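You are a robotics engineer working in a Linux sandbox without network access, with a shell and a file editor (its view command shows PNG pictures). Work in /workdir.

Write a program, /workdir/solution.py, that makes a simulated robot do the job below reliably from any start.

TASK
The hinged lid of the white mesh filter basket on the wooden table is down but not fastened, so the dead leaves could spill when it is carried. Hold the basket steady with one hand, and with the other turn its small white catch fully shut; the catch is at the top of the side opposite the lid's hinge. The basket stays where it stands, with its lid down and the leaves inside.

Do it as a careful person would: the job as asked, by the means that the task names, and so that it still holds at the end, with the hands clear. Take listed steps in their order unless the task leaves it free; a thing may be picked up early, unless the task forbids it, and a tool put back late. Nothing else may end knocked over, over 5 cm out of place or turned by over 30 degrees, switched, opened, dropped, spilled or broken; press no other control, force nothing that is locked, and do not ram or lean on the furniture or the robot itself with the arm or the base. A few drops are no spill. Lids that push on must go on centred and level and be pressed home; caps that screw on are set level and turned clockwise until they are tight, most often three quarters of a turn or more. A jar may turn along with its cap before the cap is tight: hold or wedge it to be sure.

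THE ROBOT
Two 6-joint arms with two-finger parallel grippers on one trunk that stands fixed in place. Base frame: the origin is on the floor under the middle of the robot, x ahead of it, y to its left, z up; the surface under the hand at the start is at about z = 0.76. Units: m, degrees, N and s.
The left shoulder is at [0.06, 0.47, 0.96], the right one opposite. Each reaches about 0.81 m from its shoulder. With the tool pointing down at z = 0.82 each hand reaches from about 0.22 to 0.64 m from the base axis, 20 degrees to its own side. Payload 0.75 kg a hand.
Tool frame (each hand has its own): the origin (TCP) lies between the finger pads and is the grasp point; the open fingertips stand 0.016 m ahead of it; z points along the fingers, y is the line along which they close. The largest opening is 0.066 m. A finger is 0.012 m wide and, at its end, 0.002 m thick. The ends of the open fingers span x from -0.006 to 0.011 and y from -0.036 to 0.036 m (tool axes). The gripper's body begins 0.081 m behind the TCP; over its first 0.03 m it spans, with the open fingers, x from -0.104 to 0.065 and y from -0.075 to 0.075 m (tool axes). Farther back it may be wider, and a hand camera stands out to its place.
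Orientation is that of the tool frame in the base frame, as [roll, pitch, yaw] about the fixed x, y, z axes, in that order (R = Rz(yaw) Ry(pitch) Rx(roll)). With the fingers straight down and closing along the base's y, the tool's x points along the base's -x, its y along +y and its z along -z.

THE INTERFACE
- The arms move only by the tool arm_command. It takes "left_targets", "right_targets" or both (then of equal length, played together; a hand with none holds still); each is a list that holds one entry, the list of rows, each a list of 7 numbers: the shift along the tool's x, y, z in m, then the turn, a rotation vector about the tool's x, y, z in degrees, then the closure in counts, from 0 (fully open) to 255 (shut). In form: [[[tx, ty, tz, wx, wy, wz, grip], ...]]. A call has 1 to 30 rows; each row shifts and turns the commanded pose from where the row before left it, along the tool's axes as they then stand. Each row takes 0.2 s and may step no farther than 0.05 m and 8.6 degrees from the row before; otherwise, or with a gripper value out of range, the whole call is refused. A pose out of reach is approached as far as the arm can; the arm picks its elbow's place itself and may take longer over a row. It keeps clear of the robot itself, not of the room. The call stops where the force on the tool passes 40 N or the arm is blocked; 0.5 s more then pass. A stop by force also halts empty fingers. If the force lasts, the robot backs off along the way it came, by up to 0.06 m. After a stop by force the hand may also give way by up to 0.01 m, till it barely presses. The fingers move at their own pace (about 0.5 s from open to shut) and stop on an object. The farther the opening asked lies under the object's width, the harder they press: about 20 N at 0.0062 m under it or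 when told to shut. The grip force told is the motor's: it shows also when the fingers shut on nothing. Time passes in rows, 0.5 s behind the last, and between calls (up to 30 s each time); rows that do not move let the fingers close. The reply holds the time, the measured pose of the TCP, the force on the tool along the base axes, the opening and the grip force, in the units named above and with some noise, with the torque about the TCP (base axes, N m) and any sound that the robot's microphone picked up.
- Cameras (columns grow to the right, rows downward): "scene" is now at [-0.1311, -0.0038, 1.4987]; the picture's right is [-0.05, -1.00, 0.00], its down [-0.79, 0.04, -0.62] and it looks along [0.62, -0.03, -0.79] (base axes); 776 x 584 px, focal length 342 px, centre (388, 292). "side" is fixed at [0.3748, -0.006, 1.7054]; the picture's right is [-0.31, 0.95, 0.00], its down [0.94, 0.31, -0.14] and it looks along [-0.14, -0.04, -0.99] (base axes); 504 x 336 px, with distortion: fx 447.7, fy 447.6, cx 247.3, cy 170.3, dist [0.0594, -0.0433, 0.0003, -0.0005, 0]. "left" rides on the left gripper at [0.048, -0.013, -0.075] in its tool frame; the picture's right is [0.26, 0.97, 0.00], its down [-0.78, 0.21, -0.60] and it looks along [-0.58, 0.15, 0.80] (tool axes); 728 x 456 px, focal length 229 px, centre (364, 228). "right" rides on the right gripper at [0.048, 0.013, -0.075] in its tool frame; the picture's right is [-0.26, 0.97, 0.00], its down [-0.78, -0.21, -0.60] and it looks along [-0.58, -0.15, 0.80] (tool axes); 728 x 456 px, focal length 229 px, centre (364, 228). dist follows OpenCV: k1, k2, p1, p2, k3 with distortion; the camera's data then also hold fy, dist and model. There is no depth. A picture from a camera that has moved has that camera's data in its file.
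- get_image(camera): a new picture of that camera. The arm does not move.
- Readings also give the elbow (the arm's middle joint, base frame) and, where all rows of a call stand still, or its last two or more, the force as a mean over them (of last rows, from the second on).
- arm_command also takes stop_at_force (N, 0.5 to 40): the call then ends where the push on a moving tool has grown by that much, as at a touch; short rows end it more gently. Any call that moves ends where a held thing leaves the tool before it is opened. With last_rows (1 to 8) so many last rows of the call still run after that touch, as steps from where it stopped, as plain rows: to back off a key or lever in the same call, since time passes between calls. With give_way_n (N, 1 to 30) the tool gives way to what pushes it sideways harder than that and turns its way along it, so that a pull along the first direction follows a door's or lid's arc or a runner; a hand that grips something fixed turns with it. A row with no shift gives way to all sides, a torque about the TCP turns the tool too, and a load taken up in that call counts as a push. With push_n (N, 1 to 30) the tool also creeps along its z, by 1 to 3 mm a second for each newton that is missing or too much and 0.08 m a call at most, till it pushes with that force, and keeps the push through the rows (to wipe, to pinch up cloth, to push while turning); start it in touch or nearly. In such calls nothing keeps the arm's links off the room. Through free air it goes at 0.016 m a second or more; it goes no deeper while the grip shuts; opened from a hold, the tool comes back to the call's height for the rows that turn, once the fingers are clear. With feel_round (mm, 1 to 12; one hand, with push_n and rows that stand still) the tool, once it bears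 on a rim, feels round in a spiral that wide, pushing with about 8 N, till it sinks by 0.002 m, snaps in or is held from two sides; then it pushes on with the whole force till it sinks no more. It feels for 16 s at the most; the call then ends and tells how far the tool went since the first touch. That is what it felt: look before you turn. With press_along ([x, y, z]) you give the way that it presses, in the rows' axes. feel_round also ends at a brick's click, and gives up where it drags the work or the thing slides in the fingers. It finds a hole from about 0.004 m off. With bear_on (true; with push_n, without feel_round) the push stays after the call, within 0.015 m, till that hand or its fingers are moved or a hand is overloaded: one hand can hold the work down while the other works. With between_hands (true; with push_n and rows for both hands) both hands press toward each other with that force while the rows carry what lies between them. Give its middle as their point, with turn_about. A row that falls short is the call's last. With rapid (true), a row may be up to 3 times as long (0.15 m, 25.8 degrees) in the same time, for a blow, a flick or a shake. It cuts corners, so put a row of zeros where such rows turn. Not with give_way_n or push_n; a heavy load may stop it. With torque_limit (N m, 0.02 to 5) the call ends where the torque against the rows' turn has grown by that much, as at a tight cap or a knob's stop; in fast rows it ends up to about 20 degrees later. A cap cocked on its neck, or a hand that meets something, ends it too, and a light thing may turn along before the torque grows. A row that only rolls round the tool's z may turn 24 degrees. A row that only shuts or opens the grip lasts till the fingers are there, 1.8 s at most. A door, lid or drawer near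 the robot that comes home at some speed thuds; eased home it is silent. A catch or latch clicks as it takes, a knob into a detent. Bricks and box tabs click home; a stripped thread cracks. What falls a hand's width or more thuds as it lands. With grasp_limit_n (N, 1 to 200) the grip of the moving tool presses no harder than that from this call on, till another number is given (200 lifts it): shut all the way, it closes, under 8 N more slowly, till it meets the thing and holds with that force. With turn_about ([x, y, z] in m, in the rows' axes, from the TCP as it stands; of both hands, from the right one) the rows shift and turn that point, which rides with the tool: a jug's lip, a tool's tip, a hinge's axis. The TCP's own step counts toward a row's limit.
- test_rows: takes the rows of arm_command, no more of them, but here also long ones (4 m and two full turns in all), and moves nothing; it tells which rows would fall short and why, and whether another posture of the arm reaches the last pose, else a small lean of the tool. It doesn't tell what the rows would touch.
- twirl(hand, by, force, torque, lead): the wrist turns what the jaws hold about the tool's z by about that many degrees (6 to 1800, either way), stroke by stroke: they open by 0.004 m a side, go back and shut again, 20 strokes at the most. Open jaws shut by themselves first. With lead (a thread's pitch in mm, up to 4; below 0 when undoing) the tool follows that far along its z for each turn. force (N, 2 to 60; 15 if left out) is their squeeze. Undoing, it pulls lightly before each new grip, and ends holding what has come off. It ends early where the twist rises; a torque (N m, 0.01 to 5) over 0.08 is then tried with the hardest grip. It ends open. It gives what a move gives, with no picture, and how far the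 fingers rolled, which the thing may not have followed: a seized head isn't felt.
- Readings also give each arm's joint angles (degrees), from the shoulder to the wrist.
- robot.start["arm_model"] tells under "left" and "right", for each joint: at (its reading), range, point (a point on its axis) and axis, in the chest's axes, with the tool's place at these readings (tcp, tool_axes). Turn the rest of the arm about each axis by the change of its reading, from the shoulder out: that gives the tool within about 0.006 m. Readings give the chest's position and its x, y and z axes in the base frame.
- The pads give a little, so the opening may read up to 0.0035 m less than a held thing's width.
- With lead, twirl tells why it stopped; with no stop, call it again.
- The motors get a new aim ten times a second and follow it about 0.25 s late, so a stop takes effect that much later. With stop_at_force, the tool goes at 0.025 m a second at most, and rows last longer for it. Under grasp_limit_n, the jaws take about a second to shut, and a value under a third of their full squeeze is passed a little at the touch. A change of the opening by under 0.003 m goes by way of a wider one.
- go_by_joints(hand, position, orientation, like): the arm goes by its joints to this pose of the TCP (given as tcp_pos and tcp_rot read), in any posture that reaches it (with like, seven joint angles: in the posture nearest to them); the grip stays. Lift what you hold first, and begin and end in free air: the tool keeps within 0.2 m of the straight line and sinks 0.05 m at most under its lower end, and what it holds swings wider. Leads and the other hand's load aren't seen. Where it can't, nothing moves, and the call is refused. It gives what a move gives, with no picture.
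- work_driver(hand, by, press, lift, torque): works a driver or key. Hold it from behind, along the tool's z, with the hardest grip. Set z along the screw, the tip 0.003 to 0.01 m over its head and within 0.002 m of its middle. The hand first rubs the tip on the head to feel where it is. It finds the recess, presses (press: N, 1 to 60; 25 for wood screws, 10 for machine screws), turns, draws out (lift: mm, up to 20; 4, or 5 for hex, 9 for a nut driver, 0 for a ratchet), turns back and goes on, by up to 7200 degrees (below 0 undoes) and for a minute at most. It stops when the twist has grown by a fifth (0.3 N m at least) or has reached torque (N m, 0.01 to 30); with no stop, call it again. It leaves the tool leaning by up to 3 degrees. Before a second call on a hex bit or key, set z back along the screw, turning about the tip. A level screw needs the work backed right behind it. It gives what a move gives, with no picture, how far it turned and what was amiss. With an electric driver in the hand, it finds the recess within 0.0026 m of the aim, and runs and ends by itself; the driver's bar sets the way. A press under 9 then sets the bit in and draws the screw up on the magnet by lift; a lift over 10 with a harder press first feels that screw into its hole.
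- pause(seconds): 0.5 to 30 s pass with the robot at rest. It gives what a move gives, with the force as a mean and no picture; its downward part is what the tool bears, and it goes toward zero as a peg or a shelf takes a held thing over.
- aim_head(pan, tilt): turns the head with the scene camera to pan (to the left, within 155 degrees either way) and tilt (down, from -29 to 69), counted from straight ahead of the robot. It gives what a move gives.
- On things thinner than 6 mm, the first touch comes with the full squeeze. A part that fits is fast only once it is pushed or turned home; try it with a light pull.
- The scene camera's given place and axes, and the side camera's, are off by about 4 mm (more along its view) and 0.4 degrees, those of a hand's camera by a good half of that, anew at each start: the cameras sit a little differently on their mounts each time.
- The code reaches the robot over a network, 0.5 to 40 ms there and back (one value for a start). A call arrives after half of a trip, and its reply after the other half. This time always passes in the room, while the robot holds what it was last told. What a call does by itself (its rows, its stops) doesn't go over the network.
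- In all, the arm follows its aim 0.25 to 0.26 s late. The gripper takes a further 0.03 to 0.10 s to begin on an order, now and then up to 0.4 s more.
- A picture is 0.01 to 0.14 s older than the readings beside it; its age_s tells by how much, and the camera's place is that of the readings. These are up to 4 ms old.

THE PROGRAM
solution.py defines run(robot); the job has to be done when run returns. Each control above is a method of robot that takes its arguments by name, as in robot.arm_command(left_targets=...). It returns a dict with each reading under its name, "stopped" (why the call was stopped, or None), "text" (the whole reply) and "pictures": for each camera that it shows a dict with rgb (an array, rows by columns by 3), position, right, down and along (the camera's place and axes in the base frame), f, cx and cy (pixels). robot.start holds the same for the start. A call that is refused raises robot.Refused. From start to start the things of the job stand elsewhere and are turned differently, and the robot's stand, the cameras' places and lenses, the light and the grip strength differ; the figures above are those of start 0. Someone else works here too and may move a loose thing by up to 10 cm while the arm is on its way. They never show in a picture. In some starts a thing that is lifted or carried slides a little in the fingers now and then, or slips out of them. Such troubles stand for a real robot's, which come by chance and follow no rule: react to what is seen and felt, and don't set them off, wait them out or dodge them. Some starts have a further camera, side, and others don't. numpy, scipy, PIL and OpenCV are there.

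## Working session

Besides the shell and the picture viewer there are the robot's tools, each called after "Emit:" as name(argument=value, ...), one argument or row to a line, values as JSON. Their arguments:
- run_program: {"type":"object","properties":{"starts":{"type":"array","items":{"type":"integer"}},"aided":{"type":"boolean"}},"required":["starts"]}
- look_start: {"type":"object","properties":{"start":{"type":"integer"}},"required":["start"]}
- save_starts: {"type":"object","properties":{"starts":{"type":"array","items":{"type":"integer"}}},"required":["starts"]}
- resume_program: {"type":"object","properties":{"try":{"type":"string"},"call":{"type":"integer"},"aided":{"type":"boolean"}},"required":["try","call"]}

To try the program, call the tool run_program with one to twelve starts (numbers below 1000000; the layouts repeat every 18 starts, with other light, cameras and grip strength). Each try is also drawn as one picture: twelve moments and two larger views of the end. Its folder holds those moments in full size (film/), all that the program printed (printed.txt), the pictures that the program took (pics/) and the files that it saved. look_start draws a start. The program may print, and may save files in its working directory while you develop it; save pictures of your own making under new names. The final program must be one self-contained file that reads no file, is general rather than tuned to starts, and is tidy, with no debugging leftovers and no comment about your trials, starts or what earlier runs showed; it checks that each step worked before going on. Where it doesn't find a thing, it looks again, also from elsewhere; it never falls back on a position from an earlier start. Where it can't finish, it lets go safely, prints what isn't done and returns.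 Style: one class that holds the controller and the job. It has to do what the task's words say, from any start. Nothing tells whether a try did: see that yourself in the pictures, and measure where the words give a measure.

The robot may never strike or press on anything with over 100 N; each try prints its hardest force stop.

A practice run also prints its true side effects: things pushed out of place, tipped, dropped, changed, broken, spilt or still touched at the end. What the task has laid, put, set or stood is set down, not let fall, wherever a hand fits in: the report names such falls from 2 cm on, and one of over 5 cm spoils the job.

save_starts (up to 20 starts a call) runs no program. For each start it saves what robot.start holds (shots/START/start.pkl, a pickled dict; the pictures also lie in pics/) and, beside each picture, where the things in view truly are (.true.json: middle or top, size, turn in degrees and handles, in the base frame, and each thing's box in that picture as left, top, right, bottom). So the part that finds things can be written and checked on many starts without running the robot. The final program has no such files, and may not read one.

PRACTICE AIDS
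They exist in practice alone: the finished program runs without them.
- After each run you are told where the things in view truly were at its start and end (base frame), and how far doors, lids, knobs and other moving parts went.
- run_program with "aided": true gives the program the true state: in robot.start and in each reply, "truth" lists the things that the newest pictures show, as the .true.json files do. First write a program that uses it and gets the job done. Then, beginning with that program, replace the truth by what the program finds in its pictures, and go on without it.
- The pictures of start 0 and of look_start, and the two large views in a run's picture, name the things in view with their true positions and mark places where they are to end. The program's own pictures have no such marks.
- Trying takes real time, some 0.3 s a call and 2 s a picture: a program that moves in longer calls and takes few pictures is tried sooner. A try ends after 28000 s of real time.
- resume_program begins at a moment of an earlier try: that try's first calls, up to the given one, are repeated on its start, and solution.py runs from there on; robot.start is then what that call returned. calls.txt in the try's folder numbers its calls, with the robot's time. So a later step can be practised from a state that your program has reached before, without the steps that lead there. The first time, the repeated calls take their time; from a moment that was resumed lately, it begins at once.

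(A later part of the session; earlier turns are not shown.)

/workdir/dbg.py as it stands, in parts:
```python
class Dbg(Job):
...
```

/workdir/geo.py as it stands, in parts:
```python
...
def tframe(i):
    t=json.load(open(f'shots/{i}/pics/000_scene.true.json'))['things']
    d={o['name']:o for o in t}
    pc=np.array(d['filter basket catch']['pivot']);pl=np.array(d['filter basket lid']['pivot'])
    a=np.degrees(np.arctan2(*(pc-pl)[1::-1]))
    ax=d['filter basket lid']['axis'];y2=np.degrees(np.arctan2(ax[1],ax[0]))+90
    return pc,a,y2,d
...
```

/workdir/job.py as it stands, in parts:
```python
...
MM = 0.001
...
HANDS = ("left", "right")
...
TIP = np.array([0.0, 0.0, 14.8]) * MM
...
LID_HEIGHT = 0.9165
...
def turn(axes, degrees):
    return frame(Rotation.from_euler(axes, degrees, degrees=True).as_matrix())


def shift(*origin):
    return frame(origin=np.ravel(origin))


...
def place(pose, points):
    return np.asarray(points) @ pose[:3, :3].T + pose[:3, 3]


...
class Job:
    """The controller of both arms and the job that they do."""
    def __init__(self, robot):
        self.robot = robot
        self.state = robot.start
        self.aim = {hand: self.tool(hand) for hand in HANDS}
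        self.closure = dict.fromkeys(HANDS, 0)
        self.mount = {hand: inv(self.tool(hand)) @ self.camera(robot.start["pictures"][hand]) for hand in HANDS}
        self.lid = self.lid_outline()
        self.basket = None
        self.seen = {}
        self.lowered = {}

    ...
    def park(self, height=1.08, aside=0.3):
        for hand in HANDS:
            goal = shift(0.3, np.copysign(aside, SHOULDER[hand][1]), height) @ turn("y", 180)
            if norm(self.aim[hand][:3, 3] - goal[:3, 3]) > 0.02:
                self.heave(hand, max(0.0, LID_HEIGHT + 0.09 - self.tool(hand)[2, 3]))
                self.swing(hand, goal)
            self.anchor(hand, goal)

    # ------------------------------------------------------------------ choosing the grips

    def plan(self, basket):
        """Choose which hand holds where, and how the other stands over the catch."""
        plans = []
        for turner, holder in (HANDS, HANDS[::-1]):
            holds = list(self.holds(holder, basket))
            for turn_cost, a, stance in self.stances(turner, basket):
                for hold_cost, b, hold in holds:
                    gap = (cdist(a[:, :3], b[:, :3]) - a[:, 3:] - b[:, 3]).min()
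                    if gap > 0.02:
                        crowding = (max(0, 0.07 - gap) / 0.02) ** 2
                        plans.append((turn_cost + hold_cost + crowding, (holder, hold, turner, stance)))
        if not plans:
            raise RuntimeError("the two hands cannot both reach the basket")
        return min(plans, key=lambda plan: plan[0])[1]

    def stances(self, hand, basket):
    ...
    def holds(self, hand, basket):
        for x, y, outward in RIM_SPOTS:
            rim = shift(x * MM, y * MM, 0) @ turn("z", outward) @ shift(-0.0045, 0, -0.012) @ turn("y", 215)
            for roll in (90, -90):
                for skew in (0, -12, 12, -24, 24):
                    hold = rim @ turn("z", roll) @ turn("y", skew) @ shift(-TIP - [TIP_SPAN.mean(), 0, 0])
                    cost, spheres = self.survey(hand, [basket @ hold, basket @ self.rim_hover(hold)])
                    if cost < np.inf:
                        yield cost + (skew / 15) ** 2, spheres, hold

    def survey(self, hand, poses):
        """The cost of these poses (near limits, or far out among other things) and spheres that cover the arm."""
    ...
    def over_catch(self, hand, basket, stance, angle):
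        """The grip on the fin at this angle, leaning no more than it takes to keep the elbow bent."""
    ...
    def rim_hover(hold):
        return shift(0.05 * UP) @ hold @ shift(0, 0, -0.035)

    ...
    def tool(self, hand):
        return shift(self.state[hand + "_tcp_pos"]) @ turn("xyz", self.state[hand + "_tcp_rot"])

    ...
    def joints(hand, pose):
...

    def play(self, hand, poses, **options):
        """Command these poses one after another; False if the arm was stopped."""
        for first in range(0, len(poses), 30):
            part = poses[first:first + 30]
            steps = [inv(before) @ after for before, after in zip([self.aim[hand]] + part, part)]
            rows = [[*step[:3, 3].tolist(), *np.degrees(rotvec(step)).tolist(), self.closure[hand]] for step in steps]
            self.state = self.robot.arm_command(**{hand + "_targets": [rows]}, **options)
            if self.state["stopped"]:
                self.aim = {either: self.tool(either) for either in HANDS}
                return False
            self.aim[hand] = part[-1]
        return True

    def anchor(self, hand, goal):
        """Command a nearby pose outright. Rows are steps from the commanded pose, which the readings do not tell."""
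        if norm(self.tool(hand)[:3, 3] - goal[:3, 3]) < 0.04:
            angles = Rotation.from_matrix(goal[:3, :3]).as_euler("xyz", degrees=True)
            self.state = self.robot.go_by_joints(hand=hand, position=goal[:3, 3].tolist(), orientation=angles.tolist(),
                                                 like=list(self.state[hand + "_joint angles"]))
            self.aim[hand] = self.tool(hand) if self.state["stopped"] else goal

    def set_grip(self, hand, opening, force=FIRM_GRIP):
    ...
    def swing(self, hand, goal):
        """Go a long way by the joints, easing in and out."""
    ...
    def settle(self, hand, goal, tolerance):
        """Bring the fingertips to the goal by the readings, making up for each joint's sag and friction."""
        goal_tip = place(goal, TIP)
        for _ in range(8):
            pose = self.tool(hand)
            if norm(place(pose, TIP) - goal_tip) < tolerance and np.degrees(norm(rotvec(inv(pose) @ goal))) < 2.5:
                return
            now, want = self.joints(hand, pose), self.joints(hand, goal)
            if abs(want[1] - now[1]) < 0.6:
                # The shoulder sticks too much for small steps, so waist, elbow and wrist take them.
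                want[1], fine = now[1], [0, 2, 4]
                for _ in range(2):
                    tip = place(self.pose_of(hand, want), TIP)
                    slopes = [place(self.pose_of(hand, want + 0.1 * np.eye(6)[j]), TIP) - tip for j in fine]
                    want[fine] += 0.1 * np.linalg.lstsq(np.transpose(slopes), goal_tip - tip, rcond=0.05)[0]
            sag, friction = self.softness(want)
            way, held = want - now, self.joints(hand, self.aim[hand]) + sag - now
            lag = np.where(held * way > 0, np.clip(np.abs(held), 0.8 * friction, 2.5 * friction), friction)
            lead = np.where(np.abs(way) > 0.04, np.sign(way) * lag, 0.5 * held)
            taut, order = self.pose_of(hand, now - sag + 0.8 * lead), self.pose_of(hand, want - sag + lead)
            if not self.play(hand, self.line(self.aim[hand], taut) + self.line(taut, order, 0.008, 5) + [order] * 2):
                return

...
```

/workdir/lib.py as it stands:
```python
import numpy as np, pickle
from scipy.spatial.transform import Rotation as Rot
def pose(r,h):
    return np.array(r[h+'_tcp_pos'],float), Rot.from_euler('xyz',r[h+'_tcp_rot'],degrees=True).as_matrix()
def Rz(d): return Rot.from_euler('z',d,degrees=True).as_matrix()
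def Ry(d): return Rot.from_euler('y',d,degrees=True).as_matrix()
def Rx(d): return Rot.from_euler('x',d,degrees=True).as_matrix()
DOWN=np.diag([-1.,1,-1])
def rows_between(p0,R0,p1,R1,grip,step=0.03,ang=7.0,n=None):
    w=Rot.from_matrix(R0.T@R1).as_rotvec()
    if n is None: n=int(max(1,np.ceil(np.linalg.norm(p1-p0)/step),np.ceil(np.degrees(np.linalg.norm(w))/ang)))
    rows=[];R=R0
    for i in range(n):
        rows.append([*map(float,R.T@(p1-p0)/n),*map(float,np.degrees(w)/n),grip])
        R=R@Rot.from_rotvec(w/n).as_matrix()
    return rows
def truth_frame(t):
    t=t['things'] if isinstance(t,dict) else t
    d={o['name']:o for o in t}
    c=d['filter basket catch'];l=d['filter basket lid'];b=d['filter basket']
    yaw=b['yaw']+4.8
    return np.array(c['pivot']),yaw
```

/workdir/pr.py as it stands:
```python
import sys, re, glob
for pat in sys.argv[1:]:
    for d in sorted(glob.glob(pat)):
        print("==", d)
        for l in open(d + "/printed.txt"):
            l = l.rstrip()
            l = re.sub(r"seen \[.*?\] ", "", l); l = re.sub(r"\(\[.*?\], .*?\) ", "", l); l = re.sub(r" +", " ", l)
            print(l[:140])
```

Emit:
run_program(
  starts=[906,917,913],
  aided=true,
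)

```text
start 906: the program ran to its end; ended at 117 s after 75 calls; force stops 0; side effects: none; picture: runs/025_start906/film.png
truly, at the start (base frame, m): filter basket middle [0.492, -0.025, 0.839], turned 161.0 degrees; filter basket catch middle [0.409, -0.006, 0.921], turned to 0.0 degrees (shut 90.0, open 0.0); filter basket lid middle [0.493, -0.027, 0.91], turned to -0.0 degrees (shut 0.0, open 120.0); dead leaf middle [0.447, -0.067, 0.771], turned 111.0 degrees; dead leaf middle [0.476, 0.052, 0.771], turned 146.0 degrees; dead leaf middle [0.513, -0.069, 0.771], turned -159.0 degrees; dead leaf middle [0.539, 0.027, 0.771], turned -179.0 degrees; rear right guide roller middle [0.587, -0.217, 0.788], turned to -0.0 degrees (shut 0.0, open 360.0); rear right wheel middle [0.672, -0.216, 0.835], turned to -0.0 degrees (shut 0.0, open 360.0); right hood latch middle [0.7, -0.286, 1.106], turned to 0.0 degrees (shut 90.0, open 0.0); cleaner hood middle [0.66, -0.395, 0.998], turned to 80.0 degrees (shut 0.0, open 100.0)
truly, at the end (base frame, m): filter basket middle [0.492, -0.026, 0.839], turned 160.0 degrees; filter basket catch middle [0.413, -0.004, 0.921], turned to 90.0 degrees (shut 90.0, open 0.0); filter basket lid middle [0.492, -0.028, 0.91], turned to -0.0 degrees (shut 0.0, open 120.0); cleaner hood middle [0.66, -0.395, 0.998], turned to 80.0 degrees (shut 0.0, open 100.0); right hood latch middle [0.7, -0.286, 1.106], turned to 0.0 degrees (shut 90.0, open 0.0); dead leaf middle [0.446, -0.068, 0.771], turned 110.0 degrees; rear right guide roller middle [0.587, -0.217, 0.788], turned to -0.0 degrees (shut 0.0, open 360.0); large o-ring middle [0.36, 0.58, 0.762], turned 90.0 degrees; dead leaf middle [0.476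, 0.051, 0.771], turned 146.0 degrees; dead leaf middle [0.512, -0.07, 0.771], turned -159.0 degrees; rear right wheel middle [0.672, -0.216, 0.835], turned to -0.0 degrees (shut 0.0, open 360.0)
truly, parts that move: filter basket catch turns from 90 (shut) to 0 (open) degrees: 0 at the start, 0 to 90 on the way, 90 at the end; filter basket lid turns from 0 (shut) to 120 (open) degrees: -0 at the start, -0 to -0 on the way, -0 at the end; rear right guide roller turns from 0 (shut) to 360 (open) degrees: -0 at the start, -0 to -0 on the way, -0 at the end; rear right wheel turns from 0 (shut) to 360 (open) degrees: -0 at the start, -0 to -0 on the way, -0 at the end; right hood latch turns from 90 (shut) to 0 (open) degrees: 0 at the start, 0 to 0 on the way, 0 at the end; cleaner hood turns from 0 (shut) to 100 (open) degrees: 80 at the start, 80 to 80 on the way, 80 at the end; front right wheel turns from 0 (shut) to 360 (open) degrees: -0 at the start, -0 to -0 on the way, -0 at the end; left hood latch turns from 90 (shut) to 0 (open) degrees: 0 at the start, 0 to 0 on the way, 0 at the end
The catch is shut and the basket stands 1 mm from where it was found.

start 917: the program ran to its end; ended at 96 s after 65 calls; force stops 0; side effects: none; picture: runs/025_start917/film.png
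truly, at the start (base frame, m): filter basket middle [0.424, 0.043, 0.839], turned -140.0 degrees; filter basket catch middle [0.365, -0.019, 0.921], turned to 0.0 degrees (shut 90.0, open 0.0); filter basket lid middle [0.426, 0.042, 0.91], turned to -0.0 degrees (shut 0.0, open 120.0); dead leaf middle [0.437, -0.018, 0.771], turned 170.0 degrees; dead leaf middle [0.403, 0.11, 0.771], turned -120.0 degrees; dead leaf middle [0.371, 0.042, 0.771], turned -128.0 degrees; dead leaf middle [0.423, 0.081, 0.771], turned -150.0 degrees; dead leaf middle [0.349, 0.068, 0.771], turned -155.0 degrees; dead leaf middle [0.473, 0.038, 0.771], turned -100.0 degrees; rear right guide roller middle [0.637, -0.167, 0.788], turned to -0.0 degrees (shut 0.0, open 360.0); rear right wheel middle [0.722, -0.166, 0.835], turned to -0.0 degrees (shut 0.0, open 360.0); right hood latch middle [0.75, -0.236, 1.106], turned to 0.0 degrees (shut 90.0, open 0.0); cleaner hood middle [0.71, -0.345, 0.998], turned to 80.0 degrees (shut 0.0, open 100.0)
truly, at the end (base frame, m): filter basket middle [0.424, 0.043, 0.839], turned -140.0 degrees; filter basket catch middle [0.365, -0.014, 0.921], turned to 90.0 degrees (shut 90.0, open 0.0); filter basket lid middle [0.426, 0.042, 0.91], turned to -0.0 degrees (shut 0.0, open 120.0); dead leaf middle [0.403, 0.11, 0.771], turned -120.0 degrees; dead leaf middle [0.35, 0.068, 0.771], turned -155.0 degrees; dead leaf middle [0.424, 0.082, 0.771], turned -150.0 degrees; dead leaf middle [0.372, 0.042, 0.771], turned -128.0 degrees; cleaner hood middle [0.71, -0.345, 0.998], turned to 80.0 degrees (shut 0.0, open 100.0); dead leaf middle [0.437, -0.018, 0.771], turned 170.0 degrees; dead leaf middle [0.473, 0.038, 0.771], turned -100.0 degrees
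truly, parts that move: filter basket catch turns from 90 (shut) to 0 (open) degrees: 0 at the start, 0 to 90 on the way, 90 at the end; filter basket lid turns from 0 (shut) to 120 (open) degrees: -0 at the start, -0 to -0 on the way, -0 at the end; rear right guide roller turns from 0 (shut) to 360 (open) degrees: -0 at the start, -0 to -0 on the way, -0 at the end; rear right wheel turns from 0 (shut) to 360 (open) degrees: -0 at the start, -0 to -0 on the way, -0 at the end; right hood latch turns from 90 (shut) to 0 (open) degrees: 0 at the start, 0 to 0 on the way, 0 at the end; cleaner hood turns from 0 (shut) to 100 (open) degrees: 80 at the start, 80 to 80 on the way, 80 at the end
The catch is shut and the basket stands 0 mm from where it was found.

start 913: the program ran to its end; ended at 589 s after 418 calls; force stops 0; side effects: none; picture: runs/025_start913/film.png
truly, at the start (base frame, m): filter basket middle [0.471, -0.142, 0.839], turned 84.0 degrees; filter basket catch middle [0.471, -0.057, 0.921], turned to 0.0 degrees (shut 90.0, open 0.0); filter basket lid middle [0.469, -0.143, 0.91], turned to -0.0 degrees (shut 0.0, open 120.0); dead leaf middle [0.433, -0.173, 0.771], turned 124.0 degrees; dead leaf middle [0.419, -0.108, 0.771], turned 34.0 degrees; dead leaf middle [0.498, -0.169, 0.771], turned 74.0 degrees; dead leaf middle [0.533, -0.176, 0.771], turned 104.0 degrees; dead leaf middle [0.508, -0.105, 0.771], turned 96.0 degrees; dead leaf middle [0.542, -0.109, 0.771], turned 69.0 degrees; rear right guide roller middle [0.587, -0.317, 0.788], turned to -0.0 degrees (shut 0.0, open 360.0); rear right wheel middle [0.672, -0.316, 0.835], turned to -0.0 degrees (shut 0.0, open 360.0); cleaner hood middle [0.66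, -0.495, 0.998], turned to 80.0 degrees (shut 0.0, open 100.0)
truly, at the end (base frame, m): filter basket middle [0.474, -0.147, 0.839], turned 81.0 degrees; filter basket catch middle [0.48, -0.066, 0.921], turned to 90.0 degrees (shut 90.0, open 0.0); filter basket lid middle [0.471, -0.148, 0.91], turned to -0.0 degrees (shut 0.0, open 120.0); dead leaf middle [0.435, -0.175, 0.771], turned 121.0 degrees; spray bottle trigger middle [0.403, 0.636, 0.985], turned to -0.0 degrees (shut 0.0, open 20.0); large o-ring middle [0.36, 0.48, 0.762], turned 90.0 degrees; dead leaf middle [0.423, -0.109, 0.771], turned 31.0 degrees; dead leaf middle [0.5, -0.175, 0.771], turned 72.0 degrees; dead leaf middle [0.535, -0.184, 0.771], turned 102.0 degrees; rear right guide roller middle [0.587, -0.317, 0.788], turned to -0.0 degrees (shut 0.0, open 360.0); right hood latch middle [0.7, -0.386, 1.106], turned to 0.0 degrees (shut 90.0, open 0.0); dead leaf middle [0.513, -0.111, 0.771], turned 94.0 degrees; cleaner hood middle [0.66, -0.495, 0.998], turned to 80.0 degrees (shut 0.0, open 100.0); small o-ring middle [0.42, 0.56, 0.762], turned 90.0 degrees; dead leaf middle [0.547, -0.117, 0.771], turned 66.0 degrees; control box middle [0.59, 0.5, 0.843], turned 90.0 degrees
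truly, parts that move: filter basket catch turns from 90 (shut) to 0 (open) degrees: 0 at the start, 0 to 90 on the way, 90 at the end; filter basket lid turns from 0 (shut) to 120 (open) degrees: -0 at the start, -0 to -0 on the way, -0 at the end; rear right guide roller turns from 0 (shut) to 360 (open) degrees: -0 at the start, -0 to -0 on the way, -0 at the end; rear right wheel turns from 0 (shut) to 360 (open) degrees: -0 at the start, -0 to -0 on the way, -0 at the end; cleaner hood turns from 0 (shut) to 100 (open) degrees: 80 at the start, 80 to 80 on the way, 80 at the end; power switch turns from -14 (shut) to 14 (open) degrees: -14 at the start, -14 to -14 on the way, -14 at the end; spray bottle trigger turns from 0 (shut) to 20 (open) degrees: -0 at the start, -0 to -0 on the way, -0 at the end; right hood latch turns from 90 (shut) to 0 (open) degrees: 0 at the start, 0 to 0 on the way, 0 at the end
Setback: the catch stays at 37 degrees
The catch is shut and the basket stands 1 mm from where it was found.
```

```bash
cd /workdir && sed -e 's/  */ /g' runs/025_start913/settle.txt | sed -n 8,62p | cut -c1-170; cat job.py dbg.py > solution.py
```

```text
settle right 0.0009 want [ 54.59 13.62 113.47 -47.44 28.86 0.25]
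 err [-0.02 -0.25 -0.1 0.38 -0.02] moved [ 0.06 3.31 2.25 -6.72 -4. ] held [ 0.17 0.95 0.35 -0.54 -0.13] tip [0. 0.7 2. ]
 err [-0.1 -0.22 0.4 -0.89 -0.64] moved [-0.08 0.02 0.5 -1.27 -0.62] held [-0.38 0.45 0.36 0.49 -0.48] tip [ 0.3 -0.1 0.6]
settle right 0.0009 want [ 54.71 13.51 113.66 -47.46 28.84 0.4 ]
 err [-0.11 -0.11 0.2 0.48 -0.36] moved [ 0.12 0.01 -0. 1.35 0.26] held [ 0.1 0.22 0.17 -0.08 0.05] tip [-0.9 -0.2 -0.7]
 err [-0.08 -0.1 0.21 0.58 -0.44] moved [ 0.02 0.01 0. 0.1 -0.09] held [-0.01 0.1 0.06 -0.71 -0.14] tip [-1.3 0.3 -0.8]
 err [-0.16 -0.12 0.24 -0.42 -0.55] moved [-0.08 -0.02 0.03 -1. -0.11] held [-0.1 0.07 -0.04 0.02 0.07] tip [0.4 0.1 0.3]
settle left 0.004 want [-52.14 49.22 41.41 1.29 58.94 -55.71]
 err [-0.1 -0.29 0.1 -0. -0.13] moved [ 0.14 2. -2.15 1.33 -0.78] held [ 0.22 1.22 -0.35 0.13 -0.04] tip [-0.9 -0.7 2.8]
settle left 0.0009 want [-52.16 57.67 32.76 1.32 59.04 -56.82]
 err [-0.05 -0.63 1.03 0.1 -0.46] moved [-0. 7.83 -7.22 0.01 -0.48] held [ 0.24 1.7 -1.28 -0.26 0.3 ] tip [-1.2 1.1 0.9]
 err [ 0.09 0.15 0.25 -0.29 -0.05] moved [ 0.14 0.78 -0.78 -0.4 0.41] held [ 0.15 1.56 -0.87 0.03 0.35] tip [-0.4 0.6 -3.4]
 err [ 0.04 0.08 -0.26 -0.12 0.56] moved [-0.05 -0.07 -0.51 0.17 0.61] held [-0.19 0.85 -0.69 0.25 0.1 ] tip [-0.5 0.9 -0.1]
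 err [-0.06 0.22 -0.52 -0.06 0.69] moved [-0.1 0.14 -0.26 0.05 0.12] held [-0.14 0.29 0.6 0.31 -0.68] tip [-1. -0. -0.1]
 err [-0.01 0.14 0.12 0.18 -0.02] moved [ 0.05 -0.08 0.64 0.25 -0.71] held [0.16 0.22 0.01 0.13 0.1 ] tip [ 0.1 0.6 -2.4]
 err [-0.03 0.15 -0.21 0.14 0.56] moved [-0.02 0.02 -0.33 -0.04 0.58] held [ 0.11 0.1 -0.35 -0.3 -0.15] tip [-0.6 1. -1.3]
 err [-0.05 0.18 -0.35 0.04 0.37] moved [-0.02 0.03 -0.14 -0.09 -0.18] held [ 0.1 0.02 -0.33 -0.34 -0.2 ] tip [-0.4 -0.1 -0.3]
settle left 0.0007199999999999999 want [-52.19 58.08 34.34 1.36 57.08 -56.88]
 err [-0.04 -0.42 0.33 0.06 -0.38] moved [-0.03 -0.18 2.26 0.05 -2.72] held [ 0.1 0.19 0.44 -0.23 -0.33] tip [-0.1 -0.5 3.3]
 err [-0.03 -0.51 0.93 0.05 -0.9 ] moved [ 0.02 -0.09 0.61 -0. -0.52] held [ 0.15 0.18 0.44 -0.28 -0.34] tip [-0.2 -0.1 1. ]
 err [ 0.01 -0.64 1.2 -0.03 -1.12] moved [ 0.03 -0.13 0.27 -0.08 -0.22] held [ 0.08 0.22 0.36 -0.25 -0.33] tip [-0.2 0.1 1. ]
 err [-0.02 -0.29 0.01 -0.28 0.2 ] moved [-0.02 0.35 -1.19 -0.25 1.32] held [ 0.06 1.26 -0.26 0.16 -0.05] tip [-1.2 -0.3 2.9]
 err [-0.02 -0.4 0.68 0.08 -0.54] moved [ 0. -0.11 0.67 0.36 -0.74] held [ 0.05 0.74 0.21 0.07 -0.21] tip [-0.2 0.3 0.8]
 err [ 0.01 -0.45 0.92 0.03 -1.02] moved [ 0.02 -0.05 0.23 -0.06 -0.48] held [ 0.02 0.42 0.18 -0.19 -0.07] tip [ 0.3 -0.2 0.7]
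 err [-0.01 -0.59 1.22 0.1 -1.28] moved [-0.02 -0.14 0.3 0.07 -0.26] held [ 0.02 0.35 -0.01 -0.19 0.25] tip [ 0.3 -0.1 0.7]
 err [-0.02 -0.61 1.22 0.17 -1.19] moved [-0.01 -0.02 0.01 0.07 0.1 ] held [ 0.04 0.19 0.35 -0.36 0. ] tip [0.2 0.2 0.7]
settle left 0.004 want [ -52.33 48.25 43.89 1.47 56.46 -137.03]
 err [-0.2 -1.55 -0.07 0.22 0.03] moved [-0.26 -5.27 7.57 0.46 1.03] held [ 0.05 0.37 0.32 -0.1 0.34] tip [-1.4 -0.7 17.8]
 err [ 0.19 -1.58 0.44 -0.37 -0.36] moved [ 0.39 -0.03 0.51 -0.59 -0.39] held [-0.07 2.49 -0.12 0.24 0.54] tip [ 0.3 1.2 15.2]
 err [ 0.04 -0.09 0.03 0.22 0.05] moved [-0.15 1.49 -0.41 0.59 0.41] held [-0.16 2.6 -0.23 0.02 0.33] tip [0.8 0.9 0.8]
settle left 0.0009 want [-52.17 57.69 33.35 1.58 57.76 -88.71]
 err [ 0.1 -0.41 0.65 -0.19 -0.49] moved [ 0.22 9.04 -9.66 -0.48 0.54] held [ 0.05 3.05 -0.9 0.04 0.61] tip [0.1 0.6 1.1]
 err [ 0.04 -0.51 0.99 -0.01 -1.24] moved [-0.06 -0.1 0.35 0.19 -0.74] held [-0.19 1.63 0.16 0.14 0.2 ] tip [ 0.8 -0.5 1.3]
 err [ 0.01 -0.4 1.08 0.19 -1.14] moved [-0.03 0.11 0.09 0.2 0.1 ] held [-0.09 0.7 0.25 -0.12 0.23] tip [ 0.6 0.2 -0.9]
 err [ 0.03 -0.53 0.48 -0.15 -0.7 ] moved [ 0.02 -0.13 -0.6 -0.34 0.43] held [-0.07 0.48 0.15 0.02 0.08] tip [ 0.4 -0.8 4.1]
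 err [ 0. -0.69 0.68 0.26 -1.25] moved [-0.03 -0.16 0.2 0.41 -0.54] held [-0.03 0.4 0.69 -0.13 -0.04] tip [ 1.8 -1.1 5.6]
 err [-0. -0.69 -0.23 0.13 -0.53] moved [-0. -0.01 -0.91 -0.12 0.72] held [-0.02 1.66 -0.02 -0.26 0.68] tip [ 1.9 -1.9 10.9]
 err [ 0. -0.64 -0.03 -0.23 0.43] moved [ 0. 0.05 0.2 -0.36 0.96] held [-0.01 2.3 0.28 -0.03 -0.05] tip [-1.2 0.4 6.9]
 err [-0. -0.37 -0.06 0.07 -0.02] moved [-0. 0.27 -0.03 0.3 -0.45] held [-0. 2.68 0.2 0.09 -0.1 ] tip [ 0.4 -0.2 4.8]
settle left 0.0009 want [-52.22 57.42 33.94 1.53 57.21 -88.76]
 err [ 0.02 -0.13 -0.41 -0.21 -0.26] moved [-0.02 -0.03 0.23 -0.34 -0.79] held [-0.02 1.36 0.84 0.05 -0.07] tip [ 1. -2.1 5. ]
 err [ 0.02 -0.19 0.01 0.21 -0.33] moved [-0. -0.06 0.42 0.42 -0.07] held [-0.02 0.74 0.9 -0.08 0.02] tip [ 1.3 -0.4 2.8]
 err [ 0.02 -0.23 0.31 -0.02 -0.7 ] moved [ 0.01 -0.04 0.3 -0.23 -0.36] held [-0.03 0.42 0.73 -0.11 0.13] tip [ 0.9 -0.9 1.8]
 err [ 0.01 -0.27 0.39 -0.21 -0.64] moved [-0.01 -0.03 0.08 -0.19 0.06] held [-0.02 0.24 0.75 0.16 0.26] tip [ 0.1 -1. 1.5]
 err [ 0.02 -0.39 0.55 0.2 -0.38] moved [ 0.01 -0.13 0.16 0.41 0.26] held [-0.03 0.25 0.66 -0.04 0.06] tip [0.4 0.9 1.4]
 err [ 0.04 -0.39 0.57 -0.13 -0.59] moved [ 0.02 0.01 0.01 -0.32 -0.21] held [-0.05 0.12 0.93 -0. -0.42] tip [ 0.2 -0.1 1.6]
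 err [ 0.03 -0.67 0.92 -0.14 -1.36] moved [-0.01 -0.28 0.35 -0.01 -0.77] held [-0.05 0.34 0.57 0.3 0.14] tip [ 0.8 -1.3 3.9]
 err [ 0.01 -0.6 -0.4 0.36 -0.12] moved [-0.02 0.07 -1.31 0.5 1.24] held [-0.04 1.57 0.15 -0.06 0.26] tip [ 2.1 -0.8 10.2]
settle left 0.0009 want [-52.21 57.28 34.28 1.49 56.91 -88.78]
 err [-0.01 -0.5 0.22 -0.1 -0.83] moved [-0.01 -0.05 0.97 -0.49 -1.01] held [-0.01 0.83 1. -0.03 -0.33] tip [ 1. -1.9 5.9]
 err [-0.02 -0.55 0.73 -0.08 -1.29] moved [-0.01 -0.05 0.51 0.01 -0.46] held [ 0.02 0.46 1.02 0.24 -0.14] tip [ 0.8 -1.8 3.7]
 err [-0. -0.57 1.07 0.24 -1.12] moved [ 0.01 -0.02 0.34 0.32 0.17] held [0.02 0.25 0.78 0.01 0.05] tip [0.6 0.2 1.2]
 err [-0.01 -0.75 1.43 0.03 -1.5 ] moved [-0. -0.18 0.36 -0.21 -0.38] held [ 0.02 0.3 0.46 -0.19 0.09] tip [ 0.1 -0.3 1.4]
 err [-0.01 -0.78 -0.28 -0.14 -0.05] moved [-0.01 -0.03 -1.71 -0.17 1.45] held [0.02 1.74 0.03 0.05 0.17] tip [ 0.3 -1.4 11.2]
 err [-0.02 -0.75 0.01 -0.02 -0.06] moved [-0.01 0.03 0.28 0.12 -0.01] held [0.03 2.5 0.19 0.15 0.23] tip [ 0. -0.6 8.9]
```

Emit:
run_program(
  starts=[913],
  aided=true,
)

```text
start 913: the program ran to its end; ended at 119 s after 85 calls; force stops 0; side effects: none; picture: runs/026_start913/film.png
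truly, at the start (base frame, m): filter basket middle [0.471, -0.142, 0.839], turned 84.0 degrees; filter basket catch middle [0.471, -0.057, 0.921], turned to 0.0 degrees (shut 90.0, open 0.0); filter basket lid middle [0.469, -0.143, 0.91], turned to -0.0 degrees (shut 0.0, open 120.0); dead leaf middle [0.433, -0.173, 0.771], turned 124.0 degrees; dead leaf middle [0.419, -0.108, 0.771], turned 34.0 degrees; dead leaf middle [0.498, -0.169, 0.771], turned 74.0 degrees; dead leaf middle [0.533, -0.176, 0.771], turned 104.0 degrees; dead leaf middle [0.508, -0.105, 0.771], turned 96.0 degrees; dead leaf middle [0.542, -0.109, 0.771], turned 69.0 degrees; rear right guide roller middle [0.587, -0.317, 0.788], turned to -0.0 degrees (shut 0.0, open 360.0); rear right wheel middle [0.672, -0.316, 0.835], turned to -0.0 degrees (shut 0.0, open 360.0); cleaner hood middle [0.66, -0.495, 0.998], turned to 80.0 degrees (shut 0.0, open 100.0)
truly, at the end (base frame, m): filter basket middle [0.471, -0.143, 0.839], turned 84.0 degrees; filter basket catch middle [0.474, -0.061, 0.921], turned to 90.0 degrees (shut 90.0, open 0.0); filter basket lid middle [0.469, -0.144, 0.91], turned to -0.0 degrees (shut 0.0, open 120.0); dead leaf middle [0.432, -0.173, 0.771], turned 124.0 degrees; spray bottle trigger middle [0.403, 0.636, 0.985], turned to -0.0 degrees (shut 0.0, open 20.0); large o-ring middle [0.36, 0.48, 0.762], turned 90.0 degrees; dead leaf middle [0.419, -0.108, 0.771], turned 34.0 degrees; dead leaf middle [0.498, -0.17, 0.771], turned 74.0 degrees; dead leaf middle [0.533, -0.177, 0.771], turned 104.0 degrees; rear right guide roller middle [0.587, -0.317, 0.788], turned to -0.0 degrees (shut 0.0, open 360.0); right hood latch middle [0.7, -0.386, 1.106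], turned to 0.0 degrees (shut 90.0, open 0.0); dead leaf middle [0.508, -0.106, 0.771], turned 96.0 degrees; cleaner hood middle [0.66, -0.495, 0.998], turned to 80.0 degrees (shut 0.0, open 100.0); small o-ring middle [0.42, 0.56, 0.762], turned 90.0 degrees; dead leaf middle [0.542, -0.109, 0.771], turned 69.0 degrees; control box middle [0.59, 0.5, 0.843], turned 90.0 degrees
truly, parts that move: filter basket catch turns from 90 (shut) to 0 (open) degrees: 0 at the start, 0 to 90 on the way, 90 at the end; filter basket lid turns from 0 (shut) to 120 (open) degrees: -0 at the start, -0 to -0 on the way, -0 at the end; rear right guide roller turns from 0 (shut) to 360 (open) degrees: -0 at the start, -0 to -0 on the way, -0 at the end; rear right wheel turns from 0 (shut) to 360 (open) degrees: -0 at the start, -0 to -0 on the way, -0 at the end; cleaner hood turns from 0 (shut) to 100 (open) degrees: 80 at the start, 80 to 80 on the way, 80 at the end; power switch turns from -14 (shut) to 14 (open) degrees: -14 at the start, -14 to -14 on the way, -14 at the end; spray bottle trigger turns from 0 (shut) to 20 (open) degrees: -0 at the start, -0 to -0 on the way, -0 at the end; right hood latch turns from 90 (shut) to 0 (open) degrees: 0 at the start, 0 to 0 on the way, 0 at the end
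d 114 w 44.5 F 0 seen [470.5 -54.2 921.6] ([0.471, -0.142, 0.839], 84.0) CATCH 0.0
  5 r n3 337/376 tip [-120.9  103.5  -11.3] lean 37 lat -35 yaw 88.5 bend 114 w 44.5 F 0 seen [470.1 -54.1 921.5] ([0.471, -0.142, 0.839], 84.0) CATCH 0.0
grip  6 r n1 318/366 tip [-118.8  103.3  -10.2] lean 37 lat -35 yaw 88.4 bend 114 w 32.6 F 0 seen [469.9 -54.1 921.8] ([0.471, -0.142, 0.839], 84.0) CATCH 0.0
grip  7 r n2 299/348 tip [-118.5  102.   -10. ] lean 37 lat -35 yaw 88.1 bend 114 w 15.6 F 12 seen [469.5 -54.3 921.3] ([0.47, -0.142, 0.839], 84.0) CATCH -0.0
  8 l n2 279/280 tip [22.3 18.1 58.7] lean 31 lat -25 yaw 0.2 bend 42 w 29.5 F 0 seen [473.8 -54.6 914.7] ([0.47, -0.142, 0.839], 84.0) CATCH -0.0
ANGLE 1 0.86 ([0.47, -0.142, 0.839], 84.0) CATCH -0.0
  9 l n9 234/237 tip [ 0.5  1.2 21.3] lean 31 lat -25 yaw 1.1 bend 32 w 11.0 F 0 seen [474.1 -55.7 914.5] ([0.47, -0.142, 0.839], 84.0) CATCH -0.0
 10 l n8 190/201 tip [ 1.6 -1.2 12.2] lean 31 lat -25 yaw 1.2 bend 34 w 11.1 F 0 seen [474.  -55.7 914.6] ([0.47, -0.143, 0.839], 84.0) CATCH 0.2
 11 l n1 196/207 tip [-0.1  0.1  9.9] lean 31 lat -26 yaw 1.0 bend 34 w 11.2 F 1 seen [473.9 -55.6 914.8] ([0.47, -0.143, 0.839], 84.0) CATCH 0.2
grip 12 l n1 197/209 tip [-0.1  0.1  9.5] lean 31 lat -26 yaw 1.1 bend 34 w 6.2 F 0 seen [473.9 -55.6 915. ] ([0.47, -0.143, 0.839], 84.0) CATCH 4.7
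grip 13 l n2 190/209 tip [-0.4  0.   9.4] lean 31 lat -26 yaw 1.4 bend 34 w 3.8 F 14 seen [474.1 -55.7 914.9] ([0.47, -0.143, 0.839], 84.0) CATCH 6.4
done 14 l n1 230/244 tip [ 0.1 -0.2  9.6] lean 32 lat -15 yaw 103.4 bend 34 w 3.4 F 13 seen [475.  -56.3 915.1] ([0.471, -0.143, 0.839], 84.0) CATCH 90.0
STOP stopped in row 4 (left hand): the held thing left the tool; the commanded pose is now the measured one
ease 15 l n1 240/246 tip [-0.1  0.8 11.9] lean 32 lat -14 yaw 104.1 bend 34 w 0.0 F 20 seen [475.2 -56.3 915.2] ([0.471, -0.143, 0.839], 84.0) CATCH 90.0
grip 16 l n2 230/243 tip [ 0.4  0.6 11.3] lean 32 lat -15 yaw 104.0 bend 34 w 8.2 F 0 seen [475.2 -56.3 915.3] ([0.471, -0.143, 0.839], 84.0) CATCH 90.0
 17 l n6 291/292 tip [21.6 19.2 54.1] lean 33 lat -22 yaw 90.4 bend 44 w 30.0 F 0 seen [475.4 -55.6 914.5] ([0.471, -0.143, 0.839], 84.0) CATCH 90.0
ANGLE 90 0.72 ([0.471, -0.143, 0.839], 84.0) CATCH 90.0
grip 18 r n2 333/378 tip [-118.6  102.2  -10.2] lean 37 lat -35 yaw 88.6 bend 114 w 43.8 F 0 seen [470.3 -54.4 921.6] ([0.471, -0.143, 0.839], 84.0) CATCH 90.0
The catch is shut and the basket stands 1 mm from where it was found.
```

```bash
cd /workdir && cat t3.py | head -40; cat > t5.py <<'EOF'
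import sys, pickle, glob, json
from job import *
np.set_printoptions(precision=1, suppress=True, linewidth=200)
J = Job.__new__(Job)
L = {0:(366,51,82),2:(496,-29,38),3:(368,-2,127),6:(409,-6,161),7:(459,-35,-117),9:(413,-42,-102),10:(431,-128,-90),13:(471,-57,84),14:(396,42,-119),17:(365,-19,-140)}
for k in map(int, sys.argv[1:]):
    x, y, a = L[k]
    b = shift(x*MM, y*MM, LID_HEIGHT) @ turn("z", a + 5.5)
    for turner, holder in (HANDS, HANDS[::-1]):
        H = list(J.holds(holder, b)); S = list(J.stances(turner, b))
        print(k, "turner", turner, len(S), "holds", len(H))
        for c, _, h in sorted(H, key=lambda t: t[0])[:5]: print("   hold %.1f" % c, h[:3,3]*1000, J.joints(holder, b @ h))
        P = []
        for tc, A, st in S:
            for hc, B, h in H:
                gap = (cdist(A[:, :3], B[:, :3]) - A[:, 3:] - B[:, 3]).min()
                g = J.over_catch(turner, b, st, 0)
                P.append((tc + hc + (max(0, 0.07 - gap) / 0.02) ** 2, tc, hc, gap*1000, np.degrees(np.arccos(-g[2,2])), np.degrees(np.arcsin(g[2,1])), st, h[:3,3]*1000))
        for p in sorted(P, key=lambda p: p[0])[:4]: print("   plan %.1f turn %.1f hold %.1f gap %.0f lean %.0f lat %.0f" % p[:6], p[6:])
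EOF
python t5.py 13
```

```text
import time,pickle,sys
exec(open('job.py').read())
import geo
np.set_printoptions(precision=0,suppress=True,linewidth=200)
P=Job.__new__(Job)
ALL=RIM_SPOTS
for i in range(18):
    pc,a,y2,d=geo.tframe(i);B=shift(pc[0],pc[1],LID_HEIGHT)@turn('z',a-27.2)
    s="%2d %s %4d"%(i,pc[:2]*1000,round(a-27.2))
    for RIM_SPOTS in (ALL,ALL[2:]):
        try:
            h,H,tu,st=P.plan(B);C=P.over_catch(tu,B,st,0)
            c,sp=P.survey(h,[B@H,B@P.rim_hover(H)])
            s+=" | %s %s lean %.0f %s cost %.1f %s"%(tu,st,np.degrees(np.arccos(-C[2,2])),H[:2,3]*1000,c,P.joints(h,B@H) if RIM_SPOTS is not ALL else "")
        except RuntimeError: s+=" | none"
    print(s)
13 turner left 18 holds 8
   hold 0.0 [-121.3  111.8    0.1] [ 58.1  18.9 105.4 -43.9  45.   -2.2]
   hold 0.0 [-46.3 111.4   0.1] [ 63.5  29.5  89.6 -41.   52.   -2.3]
   hold 0.6 [-118.3  111.1   -0.8] [ 61.1  25.8  96.4 -43.   60.3  -1.4]
   hold 0.6 [-43.3 110.7  -0.8] [ 65.5  36.9  78.5 -40.1  68.   -3.1]
   hold 0.7 [-49.4 111.6   0.5] [ 60.2  23.6  99.4 -42.5  35.2  -2.1]
   plan 13.3 turn 11.8 hold 0.0 gap 46 lean 31 lat -26 ((1, 0, 0), array([-121.3,  111.8,    0.1]))
   plan 13.3 turn 11.8 hold 0.0 gap 46 lean 31 lat -26 ((1, 0, 10), array([-121.3,  111.8,    0.1]))
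   plan 13.3 turn 11.8 hold 0.0 gap 46 lean 31 lat -26 ((1, 0, 20), array([-121.3,  111.8,    0.1]))
   plan 13.3 turn 11.8 hold 1.5 gap 71 lean 31 lat -26 ((1, 0, 0), array([-124.4,  112. ,    0.5]))
13 turner right 9 holds 2
   hold 2.6 [-47.3 111.5   0.3] [-68.3  51.6  54.5  30.4  40.4  12.6]
   hold 3.9 [-50.5 111.6   0.5] [-70.7  60.8  35.4  31.1  61.8  14.4]
   plan 18.9 turn 3.4 hold 2.6 gap -2 lean 14 lat 13 ((1, 25, 0), array([-47.3, 111.5,   0.3]))
   plan 18.9 turn 3.4 hold 2.6 gap -2 lean 14 lat 13 ((1, 25, 10), array([-47.3, 111.5,   0.3]))
   plan 19.4 turn 3.4 hold 3.9 gap 0 lean 14 lat 13 ((1, 25, 0), array([-50.5, 111.6,   0.5]))
   plan 19.4 turn 3.4 hold 3.9 gap 0 lean 14 lat 13 ((1, 25, 10), array([-50.5, 111.6,   0.5]))
```

```bash
cd /workdir && python - <<'EOF'
s = open("job.py").read()
def rep(a, b):
    global s
    assert s.count(a) == 1, (s.count(a), a)
    s = s.replace(a, b)
rep('''            self.anchor(hand, goal)

''', '''
''')
rep('''    def anchor(self, hand, goal):
        """Command a nearby pose outright. Rows are steps from the commanded pose, which the readings do not tell."""
        if norm(self.tool(hand)[:3, 3] - goal[:3, 3]) < 0.04:
            angles = Rotation.from_matrix(goal[:3, :3]).as_euler("xyz", degrees=True)
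            self.state = self.robot.go_by_joints(hand=hand, position=goal[:3, 3].tolist(), orientation=angles.tolist(),
                                                 like=list(self.state[hand + "_joint angles"]))
            self.aim[hand] = self.tool(hand) if self.state["stopped"] else goal
''', '''    def anchor(self, hand):
        """Rows are steps from the commanded pose, known only roughly at first and after a stop: set it outright."""
        if hand in self.adrift and hand not in self.lowered:
            self.adrift.remove(hand)
            angles = Rotation.from_matrix(self.aim[hand][:3, :3]).as_euler("xyz", degrees=True)
            self.take(self.robot.go_by_joints(hand=hand, position=self.aim[hand][:3, 3].tolist(),
                                              orientation=angles.tolist(), like=list(self.state[hand + "_joint angles"])))
''')
rep('''            self.state = self.robot.arm_command(**{hand + "_targets": [rows]}, **options)
            if self.state["stopped"]:
                self.aim = {either: self.tool(either) for either in HANDS}
                return False
''', '''            if not self.take(self.robot.arm_command(**{hand + "_targets": [rows]}, **options)):
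                return False
''')
rep('''    def play(self, hand, poses, **options):''', '''    def take(self, reply):
        """Take in the readings after a move; False if it was stopped, which resets both commanded poses."""
        self.state = reply
        if reply["stopped"]:
            self.aim, self.adrift = {hand: self.tool(hand) for hand in HANDS}, set(HANDS)
        return not reply["stopped"]

    def play(self, hand, poses, **options):''')
rep('''        self.closure = dict.fromkeys(HANDS, 0)
''', '''        self.adrift = set(HANDS)
        self.closure = dict.fromkeys(HANDS, 0)
''')
rep('''        goal_tip = place(goal, TIP)
        for _ in range(8):''', '''        self.anchor(hand)
        goal_tip = place(goal, TIP)
        for _ in range(8):''')
rep('''                self.swing(hand, goal)

''', '''                self.swing(hand, goal)
            self.anchor(hand)

''')
open("job.py", "w").write(s)
EOF
cat > t3.py <<'EOF'
import time,pickle,sys
exec(open('job.py').read())
import geo
np.set_printoptions(precision=0,suppress=True,linewidth=200)
P=Job.__new__(Job); P.failed=[]
for i in range(18):
    pc,a,y2,d=geo.tframe(i);B=shift(pc[0],pc[1],LID_HEIGHT)@turn('z',a-27.2)
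    s="%2d %s %4d"%(i,pc[:2]*1000,round(a-27.2))
    h,H,tu,st=P.plan(B)[:4];C=P.over_catch(tu,B,st,0)
    c,sp=P.survey(h,[B@H,B@P.rim_hover(H)])
    s+=" | %s %s lean %.0f lat %.0f %s cost %.1f"%(tu,st,np.degrees(np.arccos(-C[2,2])),np.degrees(np.arcsin(C[2,1])),H[:2,3]*1000,c)
    print(s)
EOF
python t3.py
```

```text
 0 [369.  51.]   87 | left (1, -25, 0) lean 1 lat -1 [-121.  112.] cost 0.0
 1 [436.  52.]  -50 | left (1, -25, 0) lean 10 lat 9 [-129.  -95.] cost 0.0
 2 [498. -32.]   43 | right (1, 0, 0) lean 21 lat 21 [-132.  111.] cost 0.0
 3 [370.   0.]  132 | left (-1, 0, 10) lean 10 lat 10 [-134.  110.] cost 0.0
 4 [415.  -2.] -206 | left (-1, 0, 0) lean 15 lat 13 [-129.  112.] cost 0.0
 5 [346. -75.] -132 | right (-1, 25, 10) lean 10 lat 9 [-132.  -94.] cost 1.4
 6 [410.  -3.] -194 | left (-1, 0, 0) lean 14 lat 11 [-121.  112.] cost 1.3
 7 [456. -34.] -112 | right (-1, 25, 0) lean 16 lat 16 [-129.  -95.] cost 1.1
 8 [534. -24.]  -54 | right (-1, 25, 0) lean 30 lat 17 [-128.  -95.] cost 0.0
 9 [410. -41.]  -97 | right (-1, 25, 10) lean 10 lat 10 [-122.  -96.] cost 0.0
10 [ 427. -128.]  -85 | right (-1, 0, 0) lean 0 lat -0 [-125.  -96.] cost 0.0
11 [355. -80.] -171 | right (-1, 25, 10) lean 10 lat 4 [-129.  -95.] cost 0.0
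12 [ 414. -104.] -130 | right (-1, 25, 10) lean 10 lat 9 [-132.  -94.] cost 0.3
13 [474. -57.]   89 | left (1, 0, 0) lean 31 lat -25 [-124.  112.] cost 0.8
14 [393.  43.] -114 | right (-1, 25, 0) lean 21 lat 20 [-119.  -96.] cost 0.2
15 [558. -46.]  -29 | right (1, 0, 0) lean 28 lat 11 [-124.  112.] cost 4.0
16 [571. -73.]  -72 | right (-1, 0, 0) lean 26 lat 9 [-128.  -95.] cost 0.3
17 [363. -17.] -135 | right (-1, 25, 10) lean 10 lat 8 [-132.  -94.] cost 0.3
```

```bash
cd /workdir && python - <<'EOF'
s = open("job.py").read()
def rep(a, b):
    global s
    assert s.count(a) == 1, (s.count(a), a)
    s = s.replace(a, b)
rep('''        """Choose which hand holds where, and how the other stands over the catch."""''', '''        """Choose which hand holds where and how the other stands over the catch, preferring grips not yet used."""''')
rep('''                for hold_cost, b, hold in holds:''', '''                for hold_cost, b, hold, spot in holds:''')
rep('''                        crowding = (max(0, 0.07 - gap) / 0.02) ** 2
                        plans.append((turn_cost + hold_cost + crowding, (holder, hold, turner, stance)))
''', '''                        grips = [(holder, spot), (turner, stance[:2])]
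                        crowding, repeats = (max(0, 0.07 - gap) / 0.02) ** 2, sum(map(self.used.count, grips))
                        plans.append((turn_cost + hold_cost + crowding + 2 * repeats, grips, (holder, hold, turner, stance)))
''')
rep('''        return min(plans, key=lambda plan: plan[0])[1]
''', '''        _, grips, choice = min(plans, key=lambda plan: plan[0])
        self.used += grips
        return choice
''')
rep("yield cost + (skew / 15) ** 2, spheres, hold\n", "yield cost + (skew / 15) ** 2, spheres, hold, (x, y)\n")
rep('''        self.seen = {}
''', '''        self.used = []
        self.seen = {}
''')
open("job.py", "w").write(s)
EOF
cat > t6.py <<'EOF'
exec(open('job.py').read())
import geo
np.set_printoptions(precision=0,suppress=True,linewidth=200)
P=Job.__new__(Job)
for i in range(18):
    P.used=[]
    pc,a,y2,d=geo.tframe(i);B=shift(pc[0],pc[1],LID_HEIGHT)@turn('z',a-27.2)
    s="%2d"%i
    for k in range(4):
        h,H,tu,st=P.plan(B);C=P.over_catch(tu,B,st,0)
        s+=" | %s %s L%.0f %s"%(tu[0],st,np.degrees(np.arccos(-C[2,2])),H[:2,3]*1000)
    print(s.replace(", ",","))
EOF
python t6.py; cat job.py dbg.py > solution.py; cat >> solution.py <<'EOF'


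def run(robot):
    import builtins
    log = open("log.txt", "w"); p = builtins.print
    builtins.print = lambda *a, **k: (p(*a, **k, file=log), log.flush(), p(*a, **k) if str(a[0]).startswith(("Setback", "STOP", "Not", "The")) else None)
    try: Dbg(robot).run()
    finally: builtins.print = p
EOF
tail -8 solution.py > quiet.py; sed -i 's#/printed.txt#/" + ("log.txt" if glob.glob(d + "/log.txt") else "printed.txt") + "#' pr.py
```

```text
 0 | l (1,-25,0) L1 [-121.  112.] | l (1,0,0) L1 [-121.  112.] | l (1,25,0) L1 [-121.  112.] | l (1,-25,10) L10 [-49. 112.]
 1 | l (1,-25,0) L10 [-129.  -95.] | l (1,0,10) L10 [-129.  -95.] | r (-1,0,0) L26 [-132.  111.] | l (1,25,0) L10 [-129.  -95.]
 2 | r (1,0,0) L21 [-132.  111.] | r (1,25,0) L22 [-129.  112.] | r (1,0,0) L21 [-132.  111.] | r (1,25,0) L22 [-57. 111.]
 3 | l (-1,0,10) L10 [-134.  110.] | l (-1,25,0) L10 [-134.  110.] | l (-1,-25,20) L20 [-59. 110.] | l (-1,0,10) L10 [-134.  110.]
 4 | l (-1,0,0) L15 [-129.  112.] | l (-1,25,0) L16 [-129.  112.] | l (-1,-25,20) L20 [-57. 111.] | l (-1,0,0) L15 [-129.  112.]
 5 | r (-1,25,10) L10 [-132.  -94.] | r (-1,-25,0) L0 [-135.  -93.] | r (-1,0,10) L10 [ -62. -103.] | l (1,25,0) L22 [-51. 112.]
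 6 | l (-1,0,0) L14 [-121.  112.] | l (-1,-25,20) L20 [-57. 111.] | r (-1,25,20) L20 [ -53. -106.] | l (-1,25,0) L16 [-121.  112.]
 7 | r (-1,25,0) L16 [-129.  -95.] | r (-1,0,0) L15 [-129.  -95.] | r (-1,25,20) L20 [ -56. -105.] | r (-1,0,0) L15 [-129.  -95.]
 8 | r (-1,25,0) L30 [-128.  -95.] | r (-1,0,0) L27 [-128.  -95.] | r (-1,25,0) L30 [-128.  -95.] | r (-1,0,0) L27 [-128.  -95.]
 9 | r (-1,25,10) L10 [-122.  -96.] | r (-1,0,10) L10 [-122.  -96.] | r (-1,25,10) L10 [ -52. -106.] | r (-1,-25,10) L10 [-132.  -94.]
10 | r (-1,0,0) L0 [-125.  -96.] | r (-1,-25,0) L0 [-125.  -96.] | r (-1,25,0) L0 [ -52. -106.] | r (-1,0,0) L0 [-125.  -96.]
11 | r (-1,25,10) L10 [-129.  -95.] | r (-1,0,10) L10 [ -59. -104.] | r (1,0,0) L0 [-129.  -95.] | r (1,-25,0) L0 [-129.  -95.]
12 | r (-1,25,10) L10 [-132.  -94.] | r (-1,0,10) L10 [-132.  -94.] | r (-1,-25,10) L10 [-132.  -94.] | r (-1,25,10) L10 [ -59. -104.]
13 | l (1,0,0) L31 [-124.  112.] | l (1,-25,0) L35 [-49. 112.] | l (-1,-25,0) L35 [-121.  112.] | l (1,0,0) L31 [-124.  112.]
14 | r (-1,25,0) L21 [-119.  -96.] | r (-1,0,20) L20 [-126.  -96.] | r (-1,25,0) L21 [ -56. -105.] | r (-1,0,20) L20 [-126.  -96.]
15 | r (1,0,0) L28 [-124.  112.] | r (-1,0,0) L28 [-124.  112.] | r (1,0,0) L28 [-124.  112.] | r (-1,0,0) L28 [-124.  112.]
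16 | r (-1,0,0) L26 [-128.  -95.] | r (-1,25,0) L29 [-125.  -96.] | r (-1,0,0) L26 [-128.  -95.] | r (-1,25,0) L29 [-125.  -96.]
17 | r (-1,25,10) L10 [-132.  -94.] | r (-1,0,10) L10 [-132.  -94.] | r (-1,-25,10) L10 [-132.  -94.] | r (-1,25,10) L10 [ -59. -104.]
```

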